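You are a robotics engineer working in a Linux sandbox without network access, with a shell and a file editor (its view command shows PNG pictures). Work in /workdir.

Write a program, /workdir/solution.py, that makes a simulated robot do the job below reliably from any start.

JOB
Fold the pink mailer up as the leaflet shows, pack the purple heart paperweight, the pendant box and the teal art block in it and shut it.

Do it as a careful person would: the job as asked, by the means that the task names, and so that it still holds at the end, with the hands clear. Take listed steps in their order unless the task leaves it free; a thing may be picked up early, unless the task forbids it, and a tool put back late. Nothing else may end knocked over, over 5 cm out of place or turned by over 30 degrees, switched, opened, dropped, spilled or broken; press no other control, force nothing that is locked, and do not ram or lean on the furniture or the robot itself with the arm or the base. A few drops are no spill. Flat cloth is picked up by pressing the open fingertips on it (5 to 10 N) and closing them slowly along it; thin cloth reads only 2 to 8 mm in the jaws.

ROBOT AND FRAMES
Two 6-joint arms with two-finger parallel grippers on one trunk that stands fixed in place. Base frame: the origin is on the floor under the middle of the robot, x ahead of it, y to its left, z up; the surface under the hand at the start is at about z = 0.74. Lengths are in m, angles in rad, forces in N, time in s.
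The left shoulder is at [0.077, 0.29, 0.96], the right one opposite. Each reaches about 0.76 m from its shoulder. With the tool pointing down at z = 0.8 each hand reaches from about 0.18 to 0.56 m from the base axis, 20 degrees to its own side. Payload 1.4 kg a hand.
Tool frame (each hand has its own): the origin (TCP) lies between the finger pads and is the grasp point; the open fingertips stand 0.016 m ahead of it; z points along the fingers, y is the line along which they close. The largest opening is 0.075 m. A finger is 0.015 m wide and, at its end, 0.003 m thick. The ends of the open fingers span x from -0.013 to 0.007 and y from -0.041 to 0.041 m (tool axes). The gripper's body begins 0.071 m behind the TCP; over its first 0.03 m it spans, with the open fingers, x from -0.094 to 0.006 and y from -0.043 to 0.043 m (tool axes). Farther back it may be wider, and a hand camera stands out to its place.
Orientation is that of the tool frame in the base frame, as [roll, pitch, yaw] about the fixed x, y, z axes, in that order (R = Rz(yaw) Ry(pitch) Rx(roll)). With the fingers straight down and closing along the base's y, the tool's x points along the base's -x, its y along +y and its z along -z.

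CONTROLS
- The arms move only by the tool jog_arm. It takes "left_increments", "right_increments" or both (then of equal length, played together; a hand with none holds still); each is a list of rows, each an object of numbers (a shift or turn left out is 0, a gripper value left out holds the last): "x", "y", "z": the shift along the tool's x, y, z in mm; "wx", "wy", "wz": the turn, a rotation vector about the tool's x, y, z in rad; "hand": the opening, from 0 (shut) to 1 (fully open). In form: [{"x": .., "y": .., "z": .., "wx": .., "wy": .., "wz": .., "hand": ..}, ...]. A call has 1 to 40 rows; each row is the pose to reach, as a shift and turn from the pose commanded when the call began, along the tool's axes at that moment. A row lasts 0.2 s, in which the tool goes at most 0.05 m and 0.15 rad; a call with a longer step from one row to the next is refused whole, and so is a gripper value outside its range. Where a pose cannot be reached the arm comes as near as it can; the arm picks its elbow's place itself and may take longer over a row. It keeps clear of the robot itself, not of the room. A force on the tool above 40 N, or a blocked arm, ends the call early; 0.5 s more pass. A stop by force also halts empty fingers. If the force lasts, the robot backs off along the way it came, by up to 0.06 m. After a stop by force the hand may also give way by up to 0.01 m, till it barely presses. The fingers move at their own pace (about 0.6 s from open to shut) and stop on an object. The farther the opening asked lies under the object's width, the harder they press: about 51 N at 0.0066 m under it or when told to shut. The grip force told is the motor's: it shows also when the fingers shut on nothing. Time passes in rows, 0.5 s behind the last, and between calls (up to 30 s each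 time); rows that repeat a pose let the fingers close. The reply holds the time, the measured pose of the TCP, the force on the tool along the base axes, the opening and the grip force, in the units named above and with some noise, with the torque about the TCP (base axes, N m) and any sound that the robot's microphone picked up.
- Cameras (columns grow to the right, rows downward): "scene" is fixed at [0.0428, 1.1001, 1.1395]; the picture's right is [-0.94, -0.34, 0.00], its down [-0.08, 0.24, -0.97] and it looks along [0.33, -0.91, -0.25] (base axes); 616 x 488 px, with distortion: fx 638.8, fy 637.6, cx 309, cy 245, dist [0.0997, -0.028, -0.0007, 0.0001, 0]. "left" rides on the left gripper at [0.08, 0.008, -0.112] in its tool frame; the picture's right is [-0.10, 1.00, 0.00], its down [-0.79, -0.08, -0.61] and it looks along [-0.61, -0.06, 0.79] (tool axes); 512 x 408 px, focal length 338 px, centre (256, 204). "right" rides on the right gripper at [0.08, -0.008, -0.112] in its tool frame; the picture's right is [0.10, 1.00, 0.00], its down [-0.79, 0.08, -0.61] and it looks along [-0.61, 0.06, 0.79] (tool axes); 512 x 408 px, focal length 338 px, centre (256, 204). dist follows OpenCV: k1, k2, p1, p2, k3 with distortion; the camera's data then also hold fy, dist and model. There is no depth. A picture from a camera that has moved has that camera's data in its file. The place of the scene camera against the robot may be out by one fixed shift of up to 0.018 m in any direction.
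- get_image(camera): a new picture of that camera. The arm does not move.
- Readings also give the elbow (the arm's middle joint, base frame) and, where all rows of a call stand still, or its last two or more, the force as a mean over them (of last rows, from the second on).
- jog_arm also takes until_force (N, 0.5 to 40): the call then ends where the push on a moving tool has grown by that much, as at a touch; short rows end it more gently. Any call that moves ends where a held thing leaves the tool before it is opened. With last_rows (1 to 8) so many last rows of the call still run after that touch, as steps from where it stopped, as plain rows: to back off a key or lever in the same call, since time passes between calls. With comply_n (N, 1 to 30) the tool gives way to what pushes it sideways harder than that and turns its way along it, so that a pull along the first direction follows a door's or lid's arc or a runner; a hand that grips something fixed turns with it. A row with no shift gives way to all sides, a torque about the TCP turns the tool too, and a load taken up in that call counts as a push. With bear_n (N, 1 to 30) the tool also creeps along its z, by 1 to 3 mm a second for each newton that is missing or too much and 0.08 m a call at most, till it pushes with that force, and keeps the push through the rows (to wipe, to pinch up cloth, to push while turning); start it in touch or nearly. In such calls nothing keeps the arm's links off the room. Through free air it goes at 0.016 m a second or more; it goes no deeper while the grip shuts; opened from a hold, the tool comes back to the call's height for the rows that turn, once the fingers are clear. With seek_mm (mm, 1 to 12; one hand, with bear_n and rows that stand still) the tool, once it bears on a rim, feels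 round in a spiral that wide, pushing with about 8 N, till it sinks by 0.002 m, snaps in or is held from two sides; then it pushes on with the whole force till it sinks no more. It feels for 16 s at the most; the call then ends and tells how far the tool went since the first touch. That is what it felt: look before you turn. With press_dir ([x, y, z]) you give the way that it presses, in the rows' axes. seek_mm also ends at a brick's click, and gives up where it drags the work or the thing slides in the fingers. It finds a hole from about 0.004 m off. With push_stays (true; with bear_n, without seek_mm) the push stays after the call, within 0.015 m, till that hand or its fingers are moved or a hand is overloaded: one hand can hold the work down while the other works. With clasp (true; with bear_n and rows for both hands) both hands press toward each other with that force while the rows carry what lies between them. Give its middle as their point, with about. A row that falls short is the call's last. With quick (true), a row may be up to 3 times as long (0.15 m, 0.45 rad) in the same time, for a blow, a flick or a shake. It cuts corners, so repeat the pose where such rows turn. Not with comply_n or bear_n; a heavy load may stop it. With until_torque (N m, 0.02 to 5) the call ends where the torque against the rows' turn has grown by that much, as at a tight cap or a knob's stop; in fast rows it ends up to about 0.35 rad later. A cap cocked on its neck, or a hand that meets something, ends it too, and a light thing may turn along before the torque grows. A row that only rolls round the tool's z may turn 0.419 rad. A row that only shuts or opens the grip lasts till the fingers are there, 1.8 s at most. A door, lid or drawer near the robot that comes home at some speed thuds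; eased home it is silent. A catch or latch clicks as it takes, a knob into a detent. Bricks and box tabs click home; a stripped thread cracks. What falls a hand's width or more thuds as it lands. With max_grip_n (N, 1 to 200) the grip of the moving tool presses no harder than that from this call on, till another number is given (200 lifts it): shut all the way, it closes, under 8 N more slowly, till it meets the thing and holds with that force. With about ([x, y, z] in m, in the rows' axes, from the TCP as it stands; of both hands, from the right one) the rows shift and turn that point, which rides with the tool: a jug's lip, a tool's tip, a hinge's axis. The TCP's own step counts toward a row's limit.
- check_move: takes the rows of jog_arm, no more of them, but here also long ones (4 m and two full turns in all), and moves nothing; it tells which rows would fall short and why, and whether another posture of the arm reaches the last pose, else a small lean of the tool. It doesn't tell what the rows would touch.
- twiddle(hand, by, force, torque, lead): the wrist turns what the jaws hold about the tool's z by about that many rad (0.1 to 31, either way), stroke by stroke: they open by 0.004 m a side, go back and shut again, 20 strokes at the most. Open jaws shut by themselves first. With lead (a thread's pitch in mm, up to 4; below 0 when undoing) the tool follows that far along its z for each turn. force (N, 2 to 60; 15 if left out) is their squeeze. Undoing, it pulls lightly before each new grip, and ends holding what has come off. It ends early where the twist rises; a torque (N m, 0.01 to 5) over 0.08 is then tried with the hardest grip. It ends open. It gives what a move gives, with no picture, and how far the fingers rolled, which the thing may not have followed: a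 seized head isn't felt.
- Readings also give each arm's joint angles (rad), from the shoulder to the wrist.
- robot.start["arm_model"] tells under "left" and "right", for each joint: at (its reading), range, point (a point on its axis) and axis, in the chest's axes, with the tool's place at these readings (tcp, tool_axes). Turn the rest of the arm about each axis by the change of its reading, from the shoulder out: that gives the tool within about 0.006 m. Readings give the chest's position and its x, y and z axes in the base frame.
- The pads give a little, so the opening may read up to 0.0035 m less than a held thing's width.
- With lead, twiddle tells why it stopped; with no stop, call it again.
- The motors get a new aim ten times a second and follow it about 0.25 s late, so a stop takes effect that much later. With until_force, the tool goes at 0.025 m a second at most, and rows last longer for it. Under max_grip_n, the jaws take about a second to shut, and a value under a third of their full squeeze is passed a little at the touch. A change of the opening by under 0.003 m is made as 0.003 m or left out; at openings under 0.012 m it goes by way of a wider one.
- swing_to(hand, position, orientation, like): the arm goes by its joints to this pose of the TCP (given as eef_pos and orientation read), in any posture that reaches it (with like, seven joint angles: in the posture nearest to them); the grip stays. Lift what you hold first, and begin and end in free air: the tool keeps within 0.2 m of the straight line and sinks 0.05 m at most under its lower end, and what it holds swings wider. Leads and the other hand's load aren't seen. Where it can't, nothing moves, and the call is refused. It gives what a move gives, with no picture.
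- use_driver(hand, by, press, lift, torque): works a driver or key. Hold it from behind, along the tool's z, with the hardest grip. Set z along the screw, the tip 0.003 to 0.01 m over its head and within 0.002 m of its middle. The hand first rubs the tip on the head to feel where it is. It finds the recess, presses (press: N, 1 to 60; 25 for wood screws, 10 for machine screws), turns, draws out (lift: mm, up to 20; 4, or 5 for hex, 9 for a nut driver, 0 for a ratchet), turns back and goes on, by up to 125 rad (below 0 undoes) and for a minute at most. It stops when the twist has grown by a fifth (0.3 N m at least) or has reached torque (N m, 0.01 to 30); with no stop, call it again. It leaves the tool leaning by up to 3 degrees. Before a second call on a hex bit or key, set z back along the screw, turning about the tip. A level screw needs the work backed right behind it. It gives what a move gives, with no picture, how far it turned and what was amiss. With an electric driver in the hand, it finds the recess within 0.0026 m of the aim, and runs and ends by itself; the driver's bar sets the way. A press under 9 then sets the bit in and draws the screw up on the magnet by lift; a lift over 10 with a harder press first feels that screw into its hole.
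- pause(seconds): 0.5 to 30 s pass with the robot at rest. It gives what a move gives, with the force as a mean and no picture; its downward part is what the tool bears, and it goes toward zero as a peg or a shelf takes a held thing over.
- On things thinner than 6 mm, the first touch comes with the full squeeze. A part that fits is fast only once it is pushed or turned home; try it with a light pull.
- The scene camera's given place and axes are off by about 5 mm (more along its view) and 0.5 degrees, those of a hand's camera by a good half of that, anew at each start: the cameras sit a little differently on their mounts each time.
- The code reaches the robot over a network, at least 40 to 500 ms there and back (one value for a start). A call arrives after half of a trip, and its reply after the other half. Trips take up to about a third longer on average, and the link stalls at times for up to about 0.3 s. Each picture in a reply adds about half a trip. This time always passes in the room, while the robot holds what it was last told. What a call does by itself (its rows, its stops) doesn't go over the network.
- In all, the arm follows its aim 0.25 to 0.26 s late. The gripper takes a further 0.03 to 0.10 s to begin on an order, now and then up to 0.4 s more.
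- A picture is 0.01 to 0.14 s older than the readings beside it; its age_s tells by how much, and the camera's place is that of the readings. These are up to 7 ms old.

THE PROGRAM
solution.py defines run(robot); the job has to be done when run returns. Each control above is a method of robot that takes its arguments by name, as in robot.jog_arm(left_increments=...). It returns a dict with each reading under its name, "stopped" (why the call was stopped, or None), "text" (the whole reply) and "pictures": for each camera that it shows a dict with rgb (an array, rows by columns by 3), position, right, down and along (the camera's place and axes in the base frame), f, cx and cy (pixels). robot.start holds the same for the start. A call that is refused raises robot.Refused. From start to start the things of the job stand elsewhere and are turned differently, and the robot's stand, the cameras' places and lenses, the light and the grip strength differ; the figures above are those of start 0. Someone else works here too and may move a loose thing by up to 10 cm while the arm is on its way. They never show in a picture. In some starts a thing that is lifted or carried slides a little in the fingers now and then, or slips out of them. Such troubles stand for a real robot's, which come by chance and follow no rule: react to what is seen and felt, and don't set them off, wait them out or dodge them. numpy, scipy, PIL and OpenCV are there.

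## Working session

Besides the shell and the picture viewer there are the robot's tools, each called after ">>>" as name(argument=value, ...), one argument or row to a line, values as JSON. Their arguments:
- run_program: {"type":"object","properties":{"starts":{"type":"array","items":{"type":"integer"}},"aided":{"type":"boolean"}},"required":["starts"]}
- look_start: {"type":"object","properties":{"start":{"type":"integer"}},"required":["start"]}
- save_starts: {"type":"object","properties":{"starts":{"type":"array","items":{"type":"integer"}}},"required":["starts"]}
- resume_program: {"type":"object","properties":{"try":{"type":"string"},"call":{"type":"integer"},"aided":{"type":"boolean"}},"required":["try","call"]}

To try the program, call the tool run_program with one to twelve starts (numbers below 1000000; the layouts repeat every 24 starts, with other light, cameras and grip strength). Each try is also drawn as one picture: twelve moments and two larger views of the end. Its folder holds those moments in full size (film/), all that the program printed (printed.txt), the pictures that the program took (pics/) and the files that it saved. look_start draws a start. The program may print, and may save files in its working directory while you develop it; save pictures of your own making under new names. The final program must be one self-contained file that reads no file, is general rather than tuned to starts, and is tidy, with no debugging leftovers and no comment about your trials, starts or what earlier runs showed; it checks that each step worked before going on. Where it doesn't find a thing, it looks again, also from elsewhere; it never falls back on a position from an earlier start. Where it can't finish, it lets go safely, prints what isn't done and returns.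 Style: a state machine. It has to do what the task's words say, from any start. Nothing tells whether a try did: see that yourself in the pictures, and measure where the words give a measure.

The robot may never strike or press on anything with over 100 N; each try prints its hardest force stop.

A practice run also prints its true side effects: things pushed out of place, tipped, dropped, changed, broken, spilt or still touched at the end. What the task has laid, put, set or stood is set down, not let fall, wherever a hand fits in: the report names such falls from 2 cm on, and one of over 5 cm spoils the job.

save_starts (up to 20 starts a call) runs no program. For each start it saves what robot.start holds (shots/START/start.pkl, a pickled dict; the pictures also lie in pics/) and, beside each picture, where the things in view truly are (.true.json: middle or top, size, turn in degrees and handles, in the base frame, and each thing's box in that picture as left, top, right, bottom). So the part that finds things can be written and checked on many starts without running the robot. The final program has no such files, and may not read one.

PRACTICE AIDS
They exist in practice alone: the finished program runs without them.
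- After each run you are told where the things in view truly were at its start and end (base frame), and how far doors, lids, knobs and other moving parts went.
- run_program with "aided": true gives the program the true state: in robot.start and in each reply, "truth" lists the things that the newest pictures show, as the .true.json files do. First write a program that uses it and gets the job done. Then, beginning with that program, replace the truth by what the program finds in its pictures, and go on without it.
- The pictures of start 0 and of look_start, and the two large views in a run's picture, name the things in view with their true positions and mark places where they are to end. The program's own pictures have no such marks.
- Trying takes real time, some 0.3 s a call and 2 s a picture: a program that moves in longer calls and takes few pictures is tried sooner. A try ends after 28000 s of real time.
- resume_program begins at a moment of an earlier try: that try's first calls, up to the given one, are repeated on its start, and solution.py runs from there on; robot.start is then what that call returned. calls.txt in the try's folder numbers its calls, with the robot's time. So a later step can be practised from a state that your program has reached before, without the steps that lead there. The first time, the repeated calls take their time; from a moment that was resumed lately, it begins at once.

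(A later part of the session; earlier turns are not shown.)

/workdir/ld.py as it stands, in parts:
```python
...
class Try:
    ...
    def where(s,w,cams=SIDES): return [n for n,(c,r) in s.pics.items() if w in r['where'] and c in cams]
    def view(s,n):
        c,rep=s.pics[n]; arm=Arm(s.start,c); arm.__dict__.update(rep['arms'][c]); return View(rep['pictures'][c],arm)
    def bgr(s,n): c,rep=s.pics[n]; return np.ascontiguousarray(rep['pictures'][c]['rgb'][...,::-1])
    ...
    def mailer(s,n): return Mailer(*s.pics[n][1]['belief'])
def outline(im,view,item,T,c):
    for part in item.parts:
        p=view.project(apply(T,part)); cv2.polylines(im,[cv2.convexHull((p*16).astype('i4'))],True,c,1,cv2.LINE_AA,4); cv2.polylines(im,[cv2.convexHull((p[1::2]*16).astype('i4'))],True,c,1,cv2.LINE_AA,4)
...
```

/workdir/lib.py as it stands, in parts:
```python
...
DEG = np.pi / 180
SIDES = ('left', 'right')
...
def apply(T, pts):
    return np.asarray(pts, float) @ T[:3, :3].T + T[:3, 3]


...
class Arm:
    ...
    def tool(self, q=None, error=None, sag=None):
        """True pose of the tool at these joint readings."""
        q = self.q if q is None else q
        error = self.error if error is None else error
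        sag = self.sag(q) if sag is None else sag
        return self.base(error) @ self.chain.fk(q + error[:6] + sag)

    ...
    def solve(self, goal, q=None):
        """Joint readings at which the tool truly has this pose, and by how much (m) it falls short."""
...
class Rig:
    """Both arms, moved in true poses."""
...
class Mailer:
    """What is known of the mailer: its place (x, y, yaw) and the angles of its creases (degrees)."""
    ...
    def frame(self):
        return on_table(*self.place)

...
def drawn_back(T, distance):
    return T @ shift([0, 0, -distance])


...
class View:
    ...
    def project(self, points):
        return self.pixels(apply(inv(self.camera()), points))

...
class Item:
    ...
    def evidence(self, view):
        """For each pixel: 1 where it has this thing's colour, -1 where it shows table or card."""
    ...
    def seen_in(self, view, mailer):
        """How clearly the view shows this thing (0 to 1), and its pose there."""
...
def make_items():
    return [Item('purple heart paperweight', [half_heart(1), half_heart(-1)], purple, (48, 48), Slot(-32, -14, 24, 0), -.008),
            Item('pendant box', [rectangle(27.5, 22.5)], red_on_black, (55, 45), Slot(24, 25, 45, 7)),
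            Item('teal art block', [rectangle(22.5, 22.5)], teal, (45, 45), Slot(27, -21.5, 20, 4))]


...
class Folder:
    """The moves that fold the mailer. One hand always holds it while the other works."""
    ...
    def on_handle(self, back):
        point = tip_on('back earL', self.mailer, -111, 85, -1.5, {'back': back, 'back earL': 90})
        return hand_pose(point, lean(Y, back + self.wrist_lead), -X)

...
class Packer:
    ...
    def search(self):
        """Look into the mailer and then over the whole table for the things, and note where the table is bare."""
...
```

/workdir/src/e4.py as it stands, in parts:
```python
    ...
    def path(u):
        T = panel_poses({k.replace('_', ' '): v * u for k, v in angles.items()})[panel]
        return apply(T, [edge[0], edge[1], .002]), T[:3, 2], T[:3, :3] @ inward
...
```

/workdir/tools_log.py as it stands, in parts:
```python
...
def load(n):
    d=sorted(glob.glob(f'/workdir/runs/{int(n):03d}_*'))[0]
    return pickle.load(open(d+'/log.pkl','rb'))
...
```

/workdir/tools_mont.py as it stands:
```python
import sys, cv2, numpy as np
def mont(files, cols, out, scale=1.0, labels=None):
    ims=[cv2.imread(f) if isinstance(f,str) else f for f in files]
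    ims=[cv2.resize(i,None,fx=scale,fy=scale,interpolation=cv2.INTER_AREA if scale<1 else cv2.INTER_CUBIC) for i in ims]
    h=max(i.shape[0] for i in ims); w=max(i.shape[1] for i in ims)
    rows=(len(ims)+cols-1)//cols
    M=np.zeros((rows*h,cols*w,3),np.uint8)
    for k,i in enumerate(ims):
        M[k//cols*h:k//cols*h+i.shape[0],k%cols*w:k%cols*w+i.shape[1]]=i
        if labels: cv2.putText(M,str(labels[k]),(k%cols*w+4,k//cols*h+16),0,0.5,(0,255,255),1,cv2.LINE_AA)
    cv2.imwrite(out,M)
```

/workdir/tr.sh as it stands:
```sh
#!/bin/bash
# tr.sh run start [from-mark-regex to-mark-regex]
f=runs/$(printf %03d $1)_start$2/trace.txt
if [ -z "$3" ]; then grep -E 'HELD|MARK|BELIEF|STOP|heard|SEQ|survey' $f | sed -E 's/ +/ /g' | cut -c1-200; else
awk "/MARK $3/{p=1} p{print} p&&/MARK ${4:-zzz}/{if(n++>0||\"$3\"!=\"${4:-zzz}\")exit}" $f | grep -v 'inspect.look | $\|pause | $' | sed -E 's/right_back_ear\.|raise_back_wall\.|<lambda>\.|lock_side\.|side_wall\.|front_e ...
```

```bash
cd /workdir; cat > tmp/q1.py <<'EOF'
from ld import *
import re,os
for d in sorted(glob.glob('runs/07[89]_*')+glob.glob('runs/08*_*')):
    kn={}; prev=None
    for l in open(d+'/trace.txt'):
        if 'HELD' in l or 'BELIEF' in l: continue
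        before=dict(kn)
        for k,v in re.findall(r' (B|F|beR|feR|oR|tR|iR|oL|tL|iL|beL|feL)=(-?\d+)',l): kn[k]=int(v)
        if re.search(r'roll \|.*\|r \[ ?9\d +-?\d+ +1[01]\d\]',l): print(d[5:],'before',{k:before.get(k) for k in ('B','F','beR','feR')},'after',{k:kn.get(k) for k in ('B','beR','feR','oR','tR','iR')})
EOF
./py tmp/q1.py; W=175 ./tr.sh 82 11 right_back_ear1 right_front_ear1
```

```text
078_start0 before {'B': 91, 'F': 84, 'beR': 83, 'feR': 94} after {'B': 91, 'beR': 83, 'feR': 94, 'oR': 83, 'tR': 7, 'iR': 6}
078_start4 before {'B': 92, 'F': 83, 'beR': 81, 'feR': 94} after {'B': 92, 'beR': 81, 'feR': 94, 'oR': 77, 'tR': 19, 'iR': 6}
078_start5 before {'B': 89, 'F': 84, 'beR': 82, 'feR': 94} after {'B': 89, 'beR': 82, 'feR': 94, 'oR': 82, 'tR': 8, 'iR': 7}
078_start6 before {'B': 90, 'F': 84, 'beR': 82, 'feR': 94} after {'B': 90, 'beR': 82, 'feR': 94, 'oR': 82, 'tR': 8, 'iR': 6}
078_start7 before {'B': 91, 'F': 83, 'beR': 82, 'feR': 95} after {'B': 91, 'beR': 82, 'feR': 95, 'oR': 81, 'tR': 10, 'iR': 7}
078_start8 before {'B': 91, 'F': 84, 'beR': 82, 'feR': 94} after {'B': 91, 'beR': 82, 'feR': 94, 'oR': 82, 'tR': 9, 'iR': 6}
078_start9 before {'B': 88, 'F': 84, 'beR': 81, 'feR': 95} after {'B': 88, 'beR': 81, 'feR': 95, 'oR': 82, 'tR': 7, 'iR': 7}
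079_start5 before {'B': 90, 'F': 84, 'beR': 82, 'feR': 94} after {'B': 90, 'beR': 82, 'feR': 94, 'oR': 82, 'tR': 8, 'iR': 7}
080_start5 before {'B': 89, 'F': 84, 'beR': 82, 'feR': 94} after {'B': 89, 'beR': 82, 'feR': 94, 'oR': 82, 'tR': 8, 'iR': 7}
082_start10 before {'B': 90, 'F': 83, 'beR': 80, 'feR': 94} after {'B': 90, 'beR': 80, 'feR': 94, 'oR': 76, 'tR': 19, 'iR': 11}
082_start10 before {'B': 90, 'F': 83, 'beR': 85, 'feR': 85} after {'B': 90, 'beR': 85, 'feR': 87, 'oR': 78, 'tR': 16, 'iR': 6}
082_start11 before {'B': 91, 'F': 82, 'beR': 81, 'feR': 95} after {'B': 91, 'beR': 81, 'feR': 95, 'oR': 68, 'tR': 30, 'iR': 14}
082_start11 before {'B': 92, 'F': 82, 'beR': 87, 'feR': 84} after {'B': 92, 'beR': 87, 'feR': 86, 'oR': 77, 'tR': 20, 'iR': 8}
082_start11 before {'B': 91, 'F': 71, 'beR': 86, 'feR': 84} after {'B': 91, 'beR': 86, 'feR': 84, 'oR': 76, 'tR': 20, 'iR': 6}
082_start13 before {'B': 90, 'F': 83, 'beR': 82, 'feR': 96} after {'B': 90, 'beR': 82, 'feR': 96, 'oR': 80, 'tR': 11, 'iR': 7}
082_start14 before {'B': 91, 'F': 82, 'beR': 81, 'feR': 95} after {'B': 91, 'beR': 81, 'feR': 95, 'oR': 78, 'tR': 18, 'iR': 6}
082_start15 before {'B': 91, 'F': 84, 'beR': 82, 'feR': 94} after {'B': 91, 'beR': 82, 'feR': 94, 'oR': 82, 'tR': 7, 'iR': 7}
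082_start16 before {'B': 90, 'F': 82, 'beR': 82, 'feR': 94} after {'B': 90, 'beR': 82, 'feR': 94, 'oR': 83, 'tR': 7, 'iR': 6}
MARK right_back_ear1 239
 240 385 ear.hold_front_wall.pinch | |l [-85 -58 85] d[-1 0 0] g34.5/0 F2
 241 387 ear.hold_front_wall.pinch | |l [-46 -56 39] d[-1 -1 -1] g34.5/0 F1
 242 389 ear.hold_front_wall.pinch.grip | F=85 M=419,13,-95,t0 |l [-45 -54 39] d[ 0 1 -1] g2.5/59 F0
 243 390 ear.hold_front_wall | F=89 M=418,12,-95,t0 |l [-45 -51 38] d[ 0 1 -2] g2.5/59 F8
 244 393 ear | |r [146 91 14] d[2 0 4] g0.0/46 F2
 245 399 ear | beR=136 B=29 M=418,14,-95,t0 |r [57 54 38] d[ 2 -2 0] g0.0/46 F2
 247 411 ear | beR=81 |r [119 34 91] d[ 0 1 -4] g0.0/46 F1
 248 414 ear.rest | B=36 |r [179 -60 213] d[-1 1 -2] g75.0/0 F2
 249 414 ear.free | M=419,13,-95,t0 |l [-46 -52 38] d[-1 0 0] g2.5/58 F1
 250 416 ear.free.grip | F=82 M=420,13,-95,t0 |l [-45 -51 38] d[0 0 0] g22.5/0 F1
 251 417 ear.free | |l [-92 -52 89] d[-2 0 -3] g22.5/0 F3
 252 418 inspect.rest | |r [179 -60 214] d[-2 1 -1] g75.0/0 F1
 253 421 inspect.rest | |l [-148 -93 214] d[ 0 1 -1] g74.7/0 F2
 # BELIEF [423. 8. -95.] back=37 front earR=4 back earR=82 tip=0 [[511, 290, 180], [608, 261, 87], [409, -359, -10]] cpu 6
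MARK right_front_ear1 255
```

```bash
cd /workdir; ./tr.sh 82 12 | tail -22 | cut -c1-170; cat > tmp/q2.py <<'EOF'
from ld import *
for k in (12,10,11,13,14,15,16):
    t=Try(82,k); mk=t.marks['roll_right_side1']; st=mk['state']
    class R: start=t.start
    rig=Rig(R)
    for s in SIDES: rig[s].__dict__.update(mk['arms'][s])
    m=Mailer(st['place'],st['angles']); F=Folder(rig,m); out=[]
    for back in (36,44):
        for ln in (0,4,8,12):
            F.wrist_lead=ln-back; q,sh=rig['left'].solve(m.frame@drawn_back(F.on_handle(back),.035),rig['left'].chain.at); out.append(f'{sh*1e3:.0f}/{np.abs(q[:,None]-rig["left"].chain.range).min()/DEG:.0f}')
    for ln in (48,53,58,63):
        F.wrist_lead=ln-90; q,sh=rig['left'].solve(m.frame@F.on_handle(90),rig['left'].chain.at); out.append(f'L{ln}:{sh*1e3:.0f}/{np.abs(q[:,None]-rig["left"].chain.range).min()/DEG:.0f}')
    print(k,np.round(m.place/[.001,.001,DEG]),out,np.round(rig['left'].error[:6]/DEG,1))
EOF
./py tmp/q2.py
```

```text
MARK front1 153
 # BELIEF [415. -5. -92.] tip=0 [[522, 249, -4], [706, 199, 130], [402, -341, 140]] cpu 2
MARK left_back_ear1 174
 # BELIEF [415. -7. -92.] back earL=102 tip=0 [[522, 246, -5], [706, 199, 130], [402, -341, 140]] cpu 3
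MARK back1 195
 # BELIEF [417. -5. -94.] back=43 tip=0 [[522, 248, -7], [706, 199, 130], [402, -341, 140]] cpu 4
MARK right_back_ear1 229
 # BELIEF [421. -2. -94.] back=36 back earR=81 tip=0 [[522, 247, -5], [706, 199, 130], [402, -341, 140]] cpu 6
MARK right_front_ear1 245
 # BELIEF [423. -2. -94.] back=36 front earR=97 back earR=82 tip=0 [[521, 247, -5], [706, 199, 130], [402, -341, 140]] cpu 5
MARK left_front_ear1 261
 # BELIEF [425. -3. -94.] back=37 back earR=81 front earL=83 tip=0 [[523, 247, -5], [706, 199, 130], [402, -341, 140]] cpu 5
MARK roll_right_side1 277
 # BELIEF [425. -4. -94.] front=84 back=36 front earR=94 back earR=81 topR=13 innerR=-14 tip=0 [[522, 247, -6], [706, 199, 130], [402, -341, 140]] cpu 7
MARK roll_right_side2 287
 # BELIEF [425. -3. -94.] back=36 front earR=94 back earR=80 topR=13 innerR=-16 front earL=98 tip=0 [[523, 248, -5], [706, 199, 130], [402, -341, 140]] cpu 7
MARK roll_right_side3 297
 # BELIEF [424. -5. -94.] back=36 front earR=95 back earR=82 topR=13 innerR=-15 front earL=96 tip=0 [[522, 246, -8], [706, 199, 130], [402, -341, 140]] cpu 7
MARK roll_right_side4 307
 # BELIEF [424. -4. -94.] back=36 front earR=97 back earR=82 topR=11 innerR=-16 front earL=96 tip=0 [[522, 247, -5], [706, 199, 130], [402, -341, 140]] cpu 8
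MARK end 323
SEQ find_mailer find_things_to_pack move_heart move_pendant find_things_to_pack slide_blank front left_back_ear back right_back_ear right_front_ear left_front_ear roll_ri
12 [425.  -3. -94.] ['31/0', '0/8', '0/21', '0/30', '36/0', '0/11', '0/22', '0/31', 'L48:0/52', 'L53:0/47', 'L58:0/43', 'L63:0/40'] [-0.  -0.2 -0.3 -2.3  1.9 -2.2]
10 [424.  11. -93.] ['0/3', '0/16', '0/25', '0/34', '0/7', '0/18', '0/27', '0/34', 'L48:0/47', 'L53:0/42', 'L58:0/39', 'L63:0/36'] [-0.  -0.3 -0.2 -3.1 -1.1 -0.8]
11 [429.   6. -96.] ['2/4', '0/18', '0/28', '0/36', '0/6', '0/20', '0/29', '0/37', 'L48:0/48', 'L53:0/43', 'L58:0/39', 'L63:0/34'] [ 0.3 -0.2  0.1  0.9 -0.7  1.6]
13 [416.   2. -91.] ['0/5', '0/17', '0/26', '0/33', '0/8', '0/18', '0/27', '0/34', 'L48:0/48', 'L53:0/43', 'L58:0/40', 'L63:0/37'] [-0.4  0.1 -0.4 -3.1 -0.8 -2.3]
14 [426.   8. 263.] ['3/2', '0/19', '0/29', '0/38', '0/6', '0/21', '0/30', '0/39', 'L48:0/48', 'L53:0/44', 'L58:0/40', 'L63:0/32'] [-0.5 -0.1  0.4  2.2 -2.7  0.3]
15 [427.   3. -90.] ['50/0', '0/13', '0/23', '0/32', '2/0', '0/15', '0/24', '0/33', 'L48:0/51', 'L53:0/47', 'L58:0/43', 'L63:0/40'] [ 0.4 -0.2  0.1 -2.7  0.7  3.7]
16 [415.   1. -91.] ['0/5', '0/18', '0/28', '0/36', '0/9', '0/20', '0/29', '0/36', 'L48:0/49', 'L53:0/45', 'L58:0/41', 'L63:0/38'] [-0.3 -0.5 -0.3 -0.   0.8 -1.8]
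```

```bash
cd /workdir; W=170 ./tr.sh 82 17 move_heart1 find_things_to_pack2 | head -22;  W=170 ./tr.sh 82 12 move_pendant1 find_things_to_pack2 | head -14; W=200 ./tr.sh 82 15 front1 front2 | head -12
```

```text
MARK move_heart1 72
 73 64 reach_for.park.swing.swing | 
 74 65 reach_for.park.swing.swing | 
 75 66 set_aside.reach_for.swing.swing | 
 76 68 set_aside.reach_for | |l [-294 -56 69] d[ 0 -1 1] g75.0/0 F2
 77 0 set_aside.reach_for.look | 
 78 70 set_aside.carry._dpick.pick purp=(289, 169, 758, 81.0, 90) | |l [-279 -33 4] d[ 0 -2 0] g75.0/0 F1
 79 71 set_aside.carry._dpick.pick | |l [-279 -33 3] d[ 0 -2 2] g74.8/0 F22
 80 73 set_aside.carry._dpick.pick | |l [-279 -31 5] d[0 1 0] g75.0/0 F1
 81 75 carry._dpick.pick.grip | |l [-279 -32 5] d[0 0 0] g0.0/32 F0
 82 77 _dpick.pick.release.grip | |l [-279 -32 5] d[0 0 0] g75.0/0 F0
 83 78 carry._dpick.pick.release | |l [-285 -41 31] d[ 1 1 -1] g75.0/0 F1
 84 80 carry._dpick.pick.release | |l [-303 -70 104] d[ 0 -1 -2] g75.0/0 F2
 85 80 withdraw.free | |r [ 222 -339 224] d[0 0 0] g75.0/0 F1
 86 82 withdraw.free | |l [-303 -70 103] d[0 0 0] g75.0/0 F1
 87 83 withdraw.free | |l [-319 -93 167] d[ 0 0 -1] g75.0/0 F1
 88 84 withdraw | |r [ 222 -339 224] d[0 0 0] g75.0/0 F1
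 89 85 withdraw.park.swing.swing | 
 90 86 withdraw | |l [-319 -93 220] d[0 0 0] g75.0/0 F1
 91 87 withdraw.park.swing.swing | 
 92 89 inspect.rest | |r [ 76 -186 216] d[ 1 -1 1] g75.0/0 F1
 93 92 inspect.rest | |l [-230 -57 214] d[-2 -1 -1] g75.0/0 F1
MARK move_pendant1 96
 97 114 reach_for.park.swing.swing | 
 98 115 reach_for.park.swing.swing | 
 99 117 set_aside.reach_for.swing.swing | 
 100 119 set_aside.reach_for | |l [-236 173 73] d[0 4 5] g74.8/0 F4
 101 0 set_aside.reach_for.look | 
 102 121 set_aside.carry._dpick.pick pend=(700, 190, 748, -141.0, 0) | |l [-220 180 5] d[-1 -2 1] g74.8/0 F3
 103 122 set_aside.carry._dpick.pick | |l [-221 180 2] d[-1 -2 1] g74.8/0 F11
 104 124 set_aside.carry._dpick.pick | |l [-221 182 4] d[-1 0 0] g74.8/0 F2
 105 128 carry._dpick.pick.grip | |l [-220 181 4] d[-1 -1 0] g0.0/14 F0
 106 129 _dpick.pick.release.grip | |l [-220 182 4] d[-1 0 0] g74.8/0 F1
 107 131 carry._dpick.pick.release | |l [-228 175 30] d[ 0 1 -2] g74.8/0 F4
 108 132 carry._dpick.pick.release | |l [-253 153 101] d[ 1 1 -3] g74.8/0 F2
 109 133 withdraw.free | |r [ 326 -140 223] d[0 0 0] g75.0/0 F1
MARK front1 108
 109 119 front_wall.hold_down | |r [14 26 8] d[2 0 2] g0.0/40 F1
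 110 120 front_wall.hold_down.bear | |r [12 24 6] d[ 0 -2 3] g0.0/40 F20
 111 122 front_wall.hold_down.bear | |r [12 22 5] d[ 0 -4 2] g0.0/40 F21
 112 124 front_wall.pry | |l [ -50 -116 7] d[-2 0 1] g0.0/42 F1
 113 126 front_wall.pry | |l [ -54 -120 -2] d[-6 -3 -2] g0.0/42 F1
 114 128 front_wall.pry | |l [ -56 -118 -4] d[-8 -7 -2] g0.0/41 F12
 115 129 front_wall.pry | M=412,1,-88,t0 STOP stopped in row 4 (right hand): the force on the tool passed its limit at 40 N (the readings are from after the stop); the commanded pose is now the measur
 116 130 pry.renew.swing | 
 117 130 pry.renew.swing | |l [ -54 -114 4] d[0 0 0] g0.0/41 F1
 118 131 withdraw.free | |r [10 23 8] d[0 1 0] g0.0/0 F1
 119 133 withdraw.free | |r [54 40 58] d[-1 0 0] g0.0/0 F1
```

View /workdir/runs/082_start17/film.png

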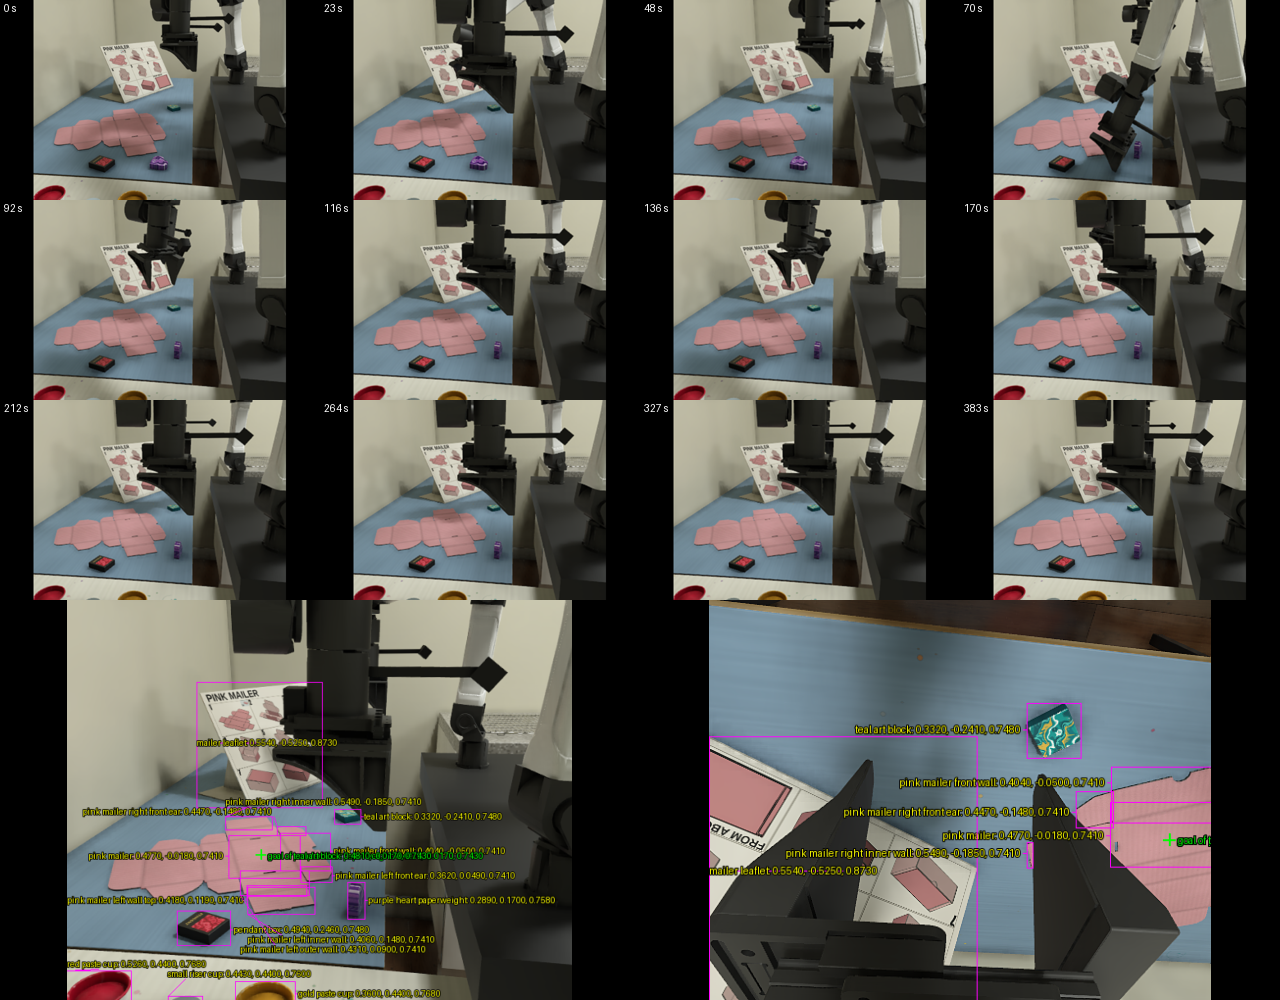

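```bash
cd /workdir; ./tr.sh 82 16 | sed -n '/pack_pendant1/,$p' | sed -E 's/front=.*tip=/tip=/' | cut -c1-190; W=170 ./tr.sh 82 16 pack_pendant1 end | grep -E 'pend=|out of reach|grip' | cut -c1-150 | head -40
```

```text
MARK pack_pendant1 336
 # HELD pend tilt 45 corr [ 1.1 -0.2 -0.5]
 346 694 pack.carry pend=(386, 179, 748, -2.0, 0) | STOP stopped in row 20 (left hand): the held thing left the tool; the commanded pose is now the measured one
 # BELIEF [414. 7. -90.] topR=81 innerR=100 topL=81 innerL=98 tip=0 [[398, 44, 4, 'P'], None, [391, -349, 41]] cpu 1
MARK find_things_to_pack2 359
 # BELIEF [414. 7. -90.] topR=81 innerR=100 topL=81 innerL=98 tip=0 [[398, 44, 4, 'P'], [380, 187, 91], [391, -349, 41]] cpu 1
MARK pack_pendant2 369
 # BELIEF [413. 7. -90.] topR=81 innerR=100 topL=81 innerL=98 tip=0 [[398, 44, 4, 'P'], None, [391, -349, 41]] cpu 1
MARK find_things_to_pack3 387
 # BELIEF [414. 7. -90.] topR=81 innerR=100 topL=81 innerL=98 tip=0 [[398, 44, 4, 'P'], [380, 185, 90], [391, -349, 41]] cpu 1
MARK pack_pendant3 397
 # HELD pend tilt 24 corr [-0. -0.7 0.7]
 # HELD placed {'purp': [-26, -21, 11, 0]}
 # BELIEF [416. 20. -81.] topR=81 innerR=100 topL=81 innerL=98 tip=0 [[398, 44, 4, 'P'], [294, 203, 40], [391, -349, 41]] cpu 2
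MARK pack_pendant4 421
 # BELIEF [416. 20. -80.] topR=81 innerR=100 topL=81 innerL=98 tip=0 [[398, 44, 4, 'P'], [293, 202, 44], [391, -349, 41]] cpu 1
MARK slide_mailer_back1 438
 # BELIEF [414. 3. -89.] topR=81 innerR=100 topL=81 innerL=98 tip=0 [[398, 44, 4, 'P'], [293, 203, 44], [391, -349, 41]] cpu 1
MARK pack_pendant5 450
 # HELD pend tilt 12 corr [-0. -0. 0.]
 460 856 pack.set_aside.carry pend=(377, 203, 748, -53.0, 0) | STOP stopped in row 12 (left hand): the held thing left the tool; the commanded pose is now the measured one
 # BELIEF [415. 3. -89.] topR=81 innerR=100 topL=81 innerL=98 tip=0 [[398, 44, 4, 'P'], None, [391, -349, 41]] cpu 3
MARK find_things_to_pack4 473
 # BELIEF [416. 2. -89.] topR=81 innerR=100 topL=81 innerL=98 tip=0 [[398, 44, 4, 'P'], [371, 210, 36], [391, -349, 41]] cpu 1
MARK pack_pendant6 483
 # HELD pend tilt 24 corr [ 0.1 0.1 -0.1]
 # HELD placed {'purp': [-26, -20, 11, 0]}
 # BELIEF [414. 2. -90.] topR=81 innerR=100 topL=81 innerL=98 tip=0 [[398, 44, 4, 'P'], [597, 209, 16], [391, -349, 41]] cpu 2
MARK end 513
SEQ find_mailer find_things_to_pack move_pendant slide_blank slide_blank front left_back_ear back right_back_ear right_front_ear left_front_ear roll_right_side roll_left_side pack_heart pack
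 345 688 carry._dpick.pick.grip pend=(611, 192, 748, -11.0, 0) | |l [-193 191 4] d[0 0 0] g53.1/40 F0
 346 694 pack.carry pend=(386, 179, 748, -2.0, 0) | STOP stopped in row 20 (left hand): the held thing left the tool; the commanded pose is now the me
 406 773 carry._dpick.pick.grip pend=(389, 180, 748, 0.0, 0) | |r [-180 -30 7] d[-1 2 3] g43.3/40 F1
 407 777 pack.set_aside.carry pend=(297, 194, 771, -51.0, 0) | |r [-193 -123 29] d[ 2 -1 1] g43.3/40 F2
 409 780 set_aside.carry._dsd.set_down pend=(297, 195, 750, -51.0, 0) | |r [-194 -123 9] d[ 1 -1 3] g43.3/41 F0
 410 781 set_aside.carry._dsd.set_down pend=(297, 196, 748, -51.0, 0) | |r [-194 -123 5] d[ 1 -1 3] g43.3/40 F6
 411 782 _dsd.set_down.release.grip | |r [-194 -122 3] d[ 0 -1 1] g52.3/0 F1
 414 787 pack.set_aside.grip | |r [-165 -156 101] d[ 1 -1 -1] g75.0/0 F2
 441 826 carry_home.hold_front_wall.pinch.grip | |l [-45 -51 41] d[0 0 1] g2.5/53 F1
 445 831 carry_home.free.grip | |l [-35 -49 41] d[-1 0 0] g22.5/0 F0
 459 852 carry._dpick.pick.grip pend=(296, 197, 748, -49.0, 0) | |l [-201 -118 3] d[ 0 -1 -1] g43.2/40 F1
 460 856 pack.set_aside.carry pend=(377, 203, 748, -53.0, 0) | STOP stopped in row 12 (left hand): the held thing left the tool; the commanded pose is
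 492 899 carry._dpick.pick.grip | |l [-209 -38 4] d[0 0 0] g43.3/40 F0
 493 903 pack.set_aside.carry pend=(605, 202, 775, -75.0, 0) | |l [-203 190 31] d[ 1 -1 3] g43.1/42 F0
 494 904 pack.set_aside.carry pend=(605, 202, 772, -75.0, 0) | |l [-204 189 28] d[ 0 -2 2] g43.1/42 F1
 495 906 set_aside.carry._dsd.set_down pend=(605, 202, 752, -75.0, 0) | |l [-203 190 8] d[ 1 -1 2] g43.1/42 F2
 496 907 set_aside.carry._dsd.set_down pend=(606, 202, 749, -75.0, 0) | |l [-204 190 5] d[ 0 -1 3] g43.1/42 F1
 497 908 _dsd.set_down.release.grip | |l [-203 191 4] d[1 0 2] g52.1/0 F2
 500 913 pack.set_aside.grip | |l [-192 148 101] d[ 1 0 -2] g75.0/0 F2
```

```bash
cd /workdir; cat tmp/i5.py; W=170 ./tr.sh 82 16 pack_pendant2 find_things_to_pack3 | head -8; ./py - <<'EOF'
from ld import *
t=Try(82,16); n=[n for n in t.where('reach_for.look') if 369<n<387][0]; v=t.view(n); it=make_items()[1]; q,P=it.seen_in(v,t.mailer(n)); print(q)
im=t.bgr(n).copy()
if P is not None: outline(im,v,it,P,(0,255,0))
ev=it.evidence(v); e=cv2.cvtColor(((ev+1)*127).astype('u1'),cv2.COLOR_GRAY2BGR)
t=Try(82,17); ns=[n for n in t.where('search.look') if n>96][:8]; 
it=make_items()[0]; print([round(it.seen_in(t.view(n),t.mailer(n))[0],2) for n in ns])
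mont([im,e]+[t.bgr(n) for n in (ns[0],ns[3])],2,'tmp/m1.png',1,['a','b','c','d'])
EOF
```

```text
from ld import *
ims=[]; items=make_items()
for a in sys.argv[1:]:
  r,k,w,i=a.split(':'); t=Try(r,k); n=t.where(w)[int(i)]
  v=t.view(n); m=t.mailer(n); im=t.bgr(n).copy()
  for it in items:
      c,T=it.seen_in(v,m); print(k,n,it.name[:4],round(c,2), None if T is None else np.round(place_of(T)/[.001,.001,DEG]),end=' | ')
      if T is not None: outline(im,v,it,T,(0,255,255))
  print(); ims+=[im, np.dstack([((it.evidence(v)+1)*127).astype('u1') for it in items])]
mont(ims,4,'tmp/m1.png',.8)
MARK pack_pendant2 369
 370 725 reach_for.park.swing.swing | 
 371 727 reach_for.park.swing.swing | 
 372 728 pack.reach_for.swing.swing | 
 373 730 pack.reach_for | |l [-178 -83 54] d[ 1 -1 0] g75.0/0 F0
 374 0 pack.reach_for.look | 
 375 731 withdraw.free | |r [ 368 -155 224] d[0 0 0] g75.0/0 F1
 376 732 withdraw.free | |l [-178 -83 54] d[0 0 0] g75.0/0 F2
0.0
[np.float32(0.21), 0.0, 0.0, np.float32(0.13), 0.0, 0.0, 0.0, np.float32(0.04)]
```

View /workdir/tmp/m1.png

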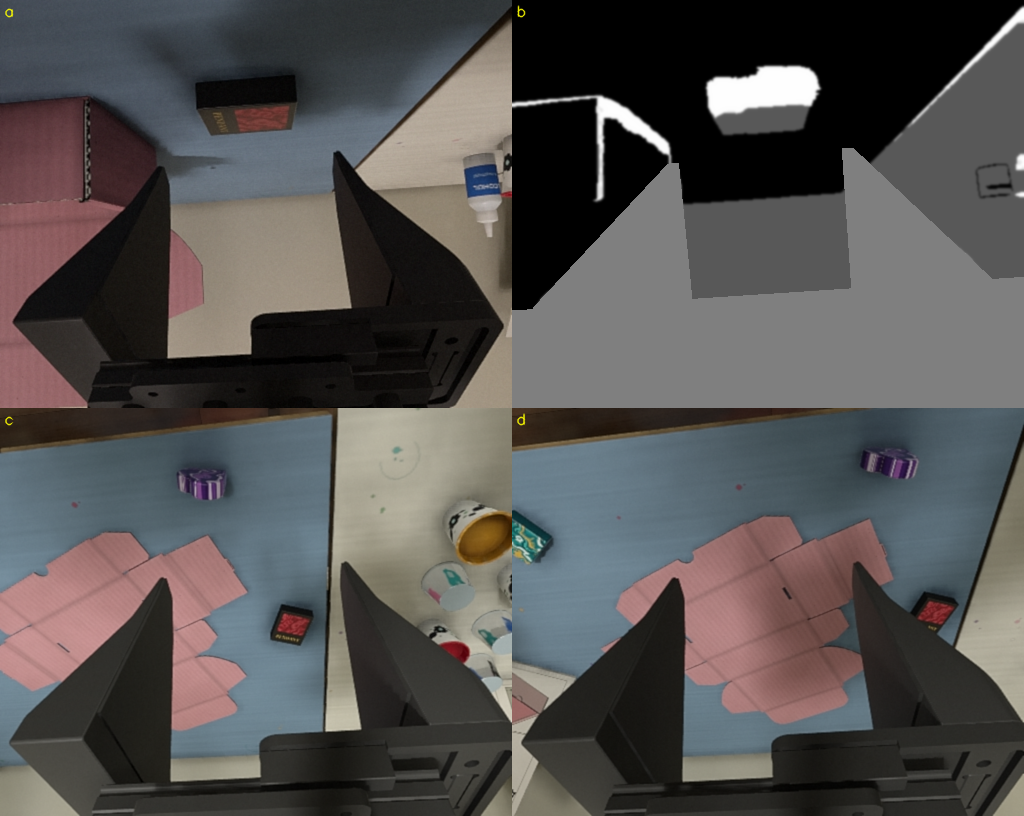

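```bash
cd /workdir; cat > tmp/i7.py <<'EOF'
from ld import *
import os
# close-ups of one item: cache views
k=int(sys.argv[1]); f=f'tmp/close{k}.pkl'
if not os.path.exists(f):
    out=[]
    for d in sorted(glob.glob('runs/078_*')+glob.glob('runs/08*_*')):
        r,s=int(d[5:8]),int(d.split('start')[1]); t=Try(r,s); ms=sorted(t.marks.items(),key=lambda kv:kv[1]['n'])
        for n in t.where('reach_for.look'):
            nm,mk=[(a,b) for a,b in ms if b['n']<n][-1]
            if ('heart','pendant','teal')[k] in nm: out.append((f'{r}:{s}:{n}',t.view(n),t.mailer(n),mk['state']['items'][k][0],t.bgr(n)))
    pickle.dump(out,open(f,'wb'))
ims=[];labs=[]; it=make_items()[k]
for lab,v,m,E,im in pickle.load(open(f,'rb')):
    tilt=np.degrees(np.arccos(-v.arm.tool(v.q)[2,2]))
    if tilt<float(sys.argv[2]): continue
    q,P=it.seen_in(v,m); im=im.copy(); c=v.project(E[:3,3]+[0,0,.008]).astype(int)
    e=cv2.cvtColor(((it.evidence(v)+1)*127).astype('u1'),cv2.COLOR_GRAY2BGR)
    if P is not None: outline(e,v,it,P,(0,255,0))
    x,y=np.clip(c[0]-85,0,340),np.clip(c[1]-60,0,280)
    ims.append(np.vstack([np.clip(im[y:y+110,x:x+170]*1.5,0,255).astype('u1'),e[y:y+110,x:x+170]])); labs.append(f'{lab} {q:.2f} t{tilt:.0f}')
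    w=v.project(apply(E,np.array([[0,0,.016]])))[0].astype(int); box=np.s_[w[1]-4:w[1]+4,w[0]-8:w[0]+8]
    if len(sys.argv)>3: print(lab,'top red %.2f yel %.2f br %.0f p75 %.0f'%(np.median(v.red[box]),np.median(v.yellow[box]),np.median(v.bright[box]),np.percentile(v.bright,75)))
mont(ims,7,'tmp/m1.png',1,labs)
EOF
./py tmp/i7.py 1 30 v
```

```text
78:0:99 top red 0.74 yel 0.10 br 126 p75 151
78:0:339 top red 1.02 yel -0.04 br 166 p75 129
78:4:337 top red 0.64 yel 0.13 br 124 p75 144
78:4:352 top red 0.64 yel 0.14 br 117 p75 136
78:4:368 top red 0.65 yel 0.13 br 124 p75 144
78:4:384 top red 0.65 yel 0.14 br 119 p75 139
78:4:399 top red 0.67 yel 0.14 br 115 p75 133
78:4:415 top red 0.65 yel 0.14 br 121 p75 139
78:5:361 top red 0.98 yel -0.01 br 146 p75 138
78:6:312 top red 0.96 yel 0.00 br 170 p75 156
78:8:99 top red 0.74 yel 0.06 br 174 p75 185
78:8:334 top red 0.87 yel -0.01 br 182 p75 152
78:9:333 top red 0.65 yel 0.12 br 158 p75 178
78:9:349 top red 0.66 yel 0.12 br 156 p75 171
78:9:364 top red 0.66 yel 0.12 br 151 p75 167
78:9:380 top red 0.67 yel 0.12 br 148 p75 161
78:9:396 top red 0.68 yel 0.12 br 141 p75 155
78:9:411 top red 0.70 yel 0.12 br 151 p75 168
81:5:406 top red 0.92 yel -0.01 br 169 p75 158
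82:14:101 top red 0.86 yel -0.00 br 189 p75 172
82:14:392 top red 0.78 yel 0.07 br 142 p75 158
82:16:77 top red 0.84 yel 0.00 br 168 p75 152
82:16:341 top red 0.72 yel 0.09 br 128 p75 150
82:16:374 top red 0.57 yel 0.13 br 106 p75 136
```

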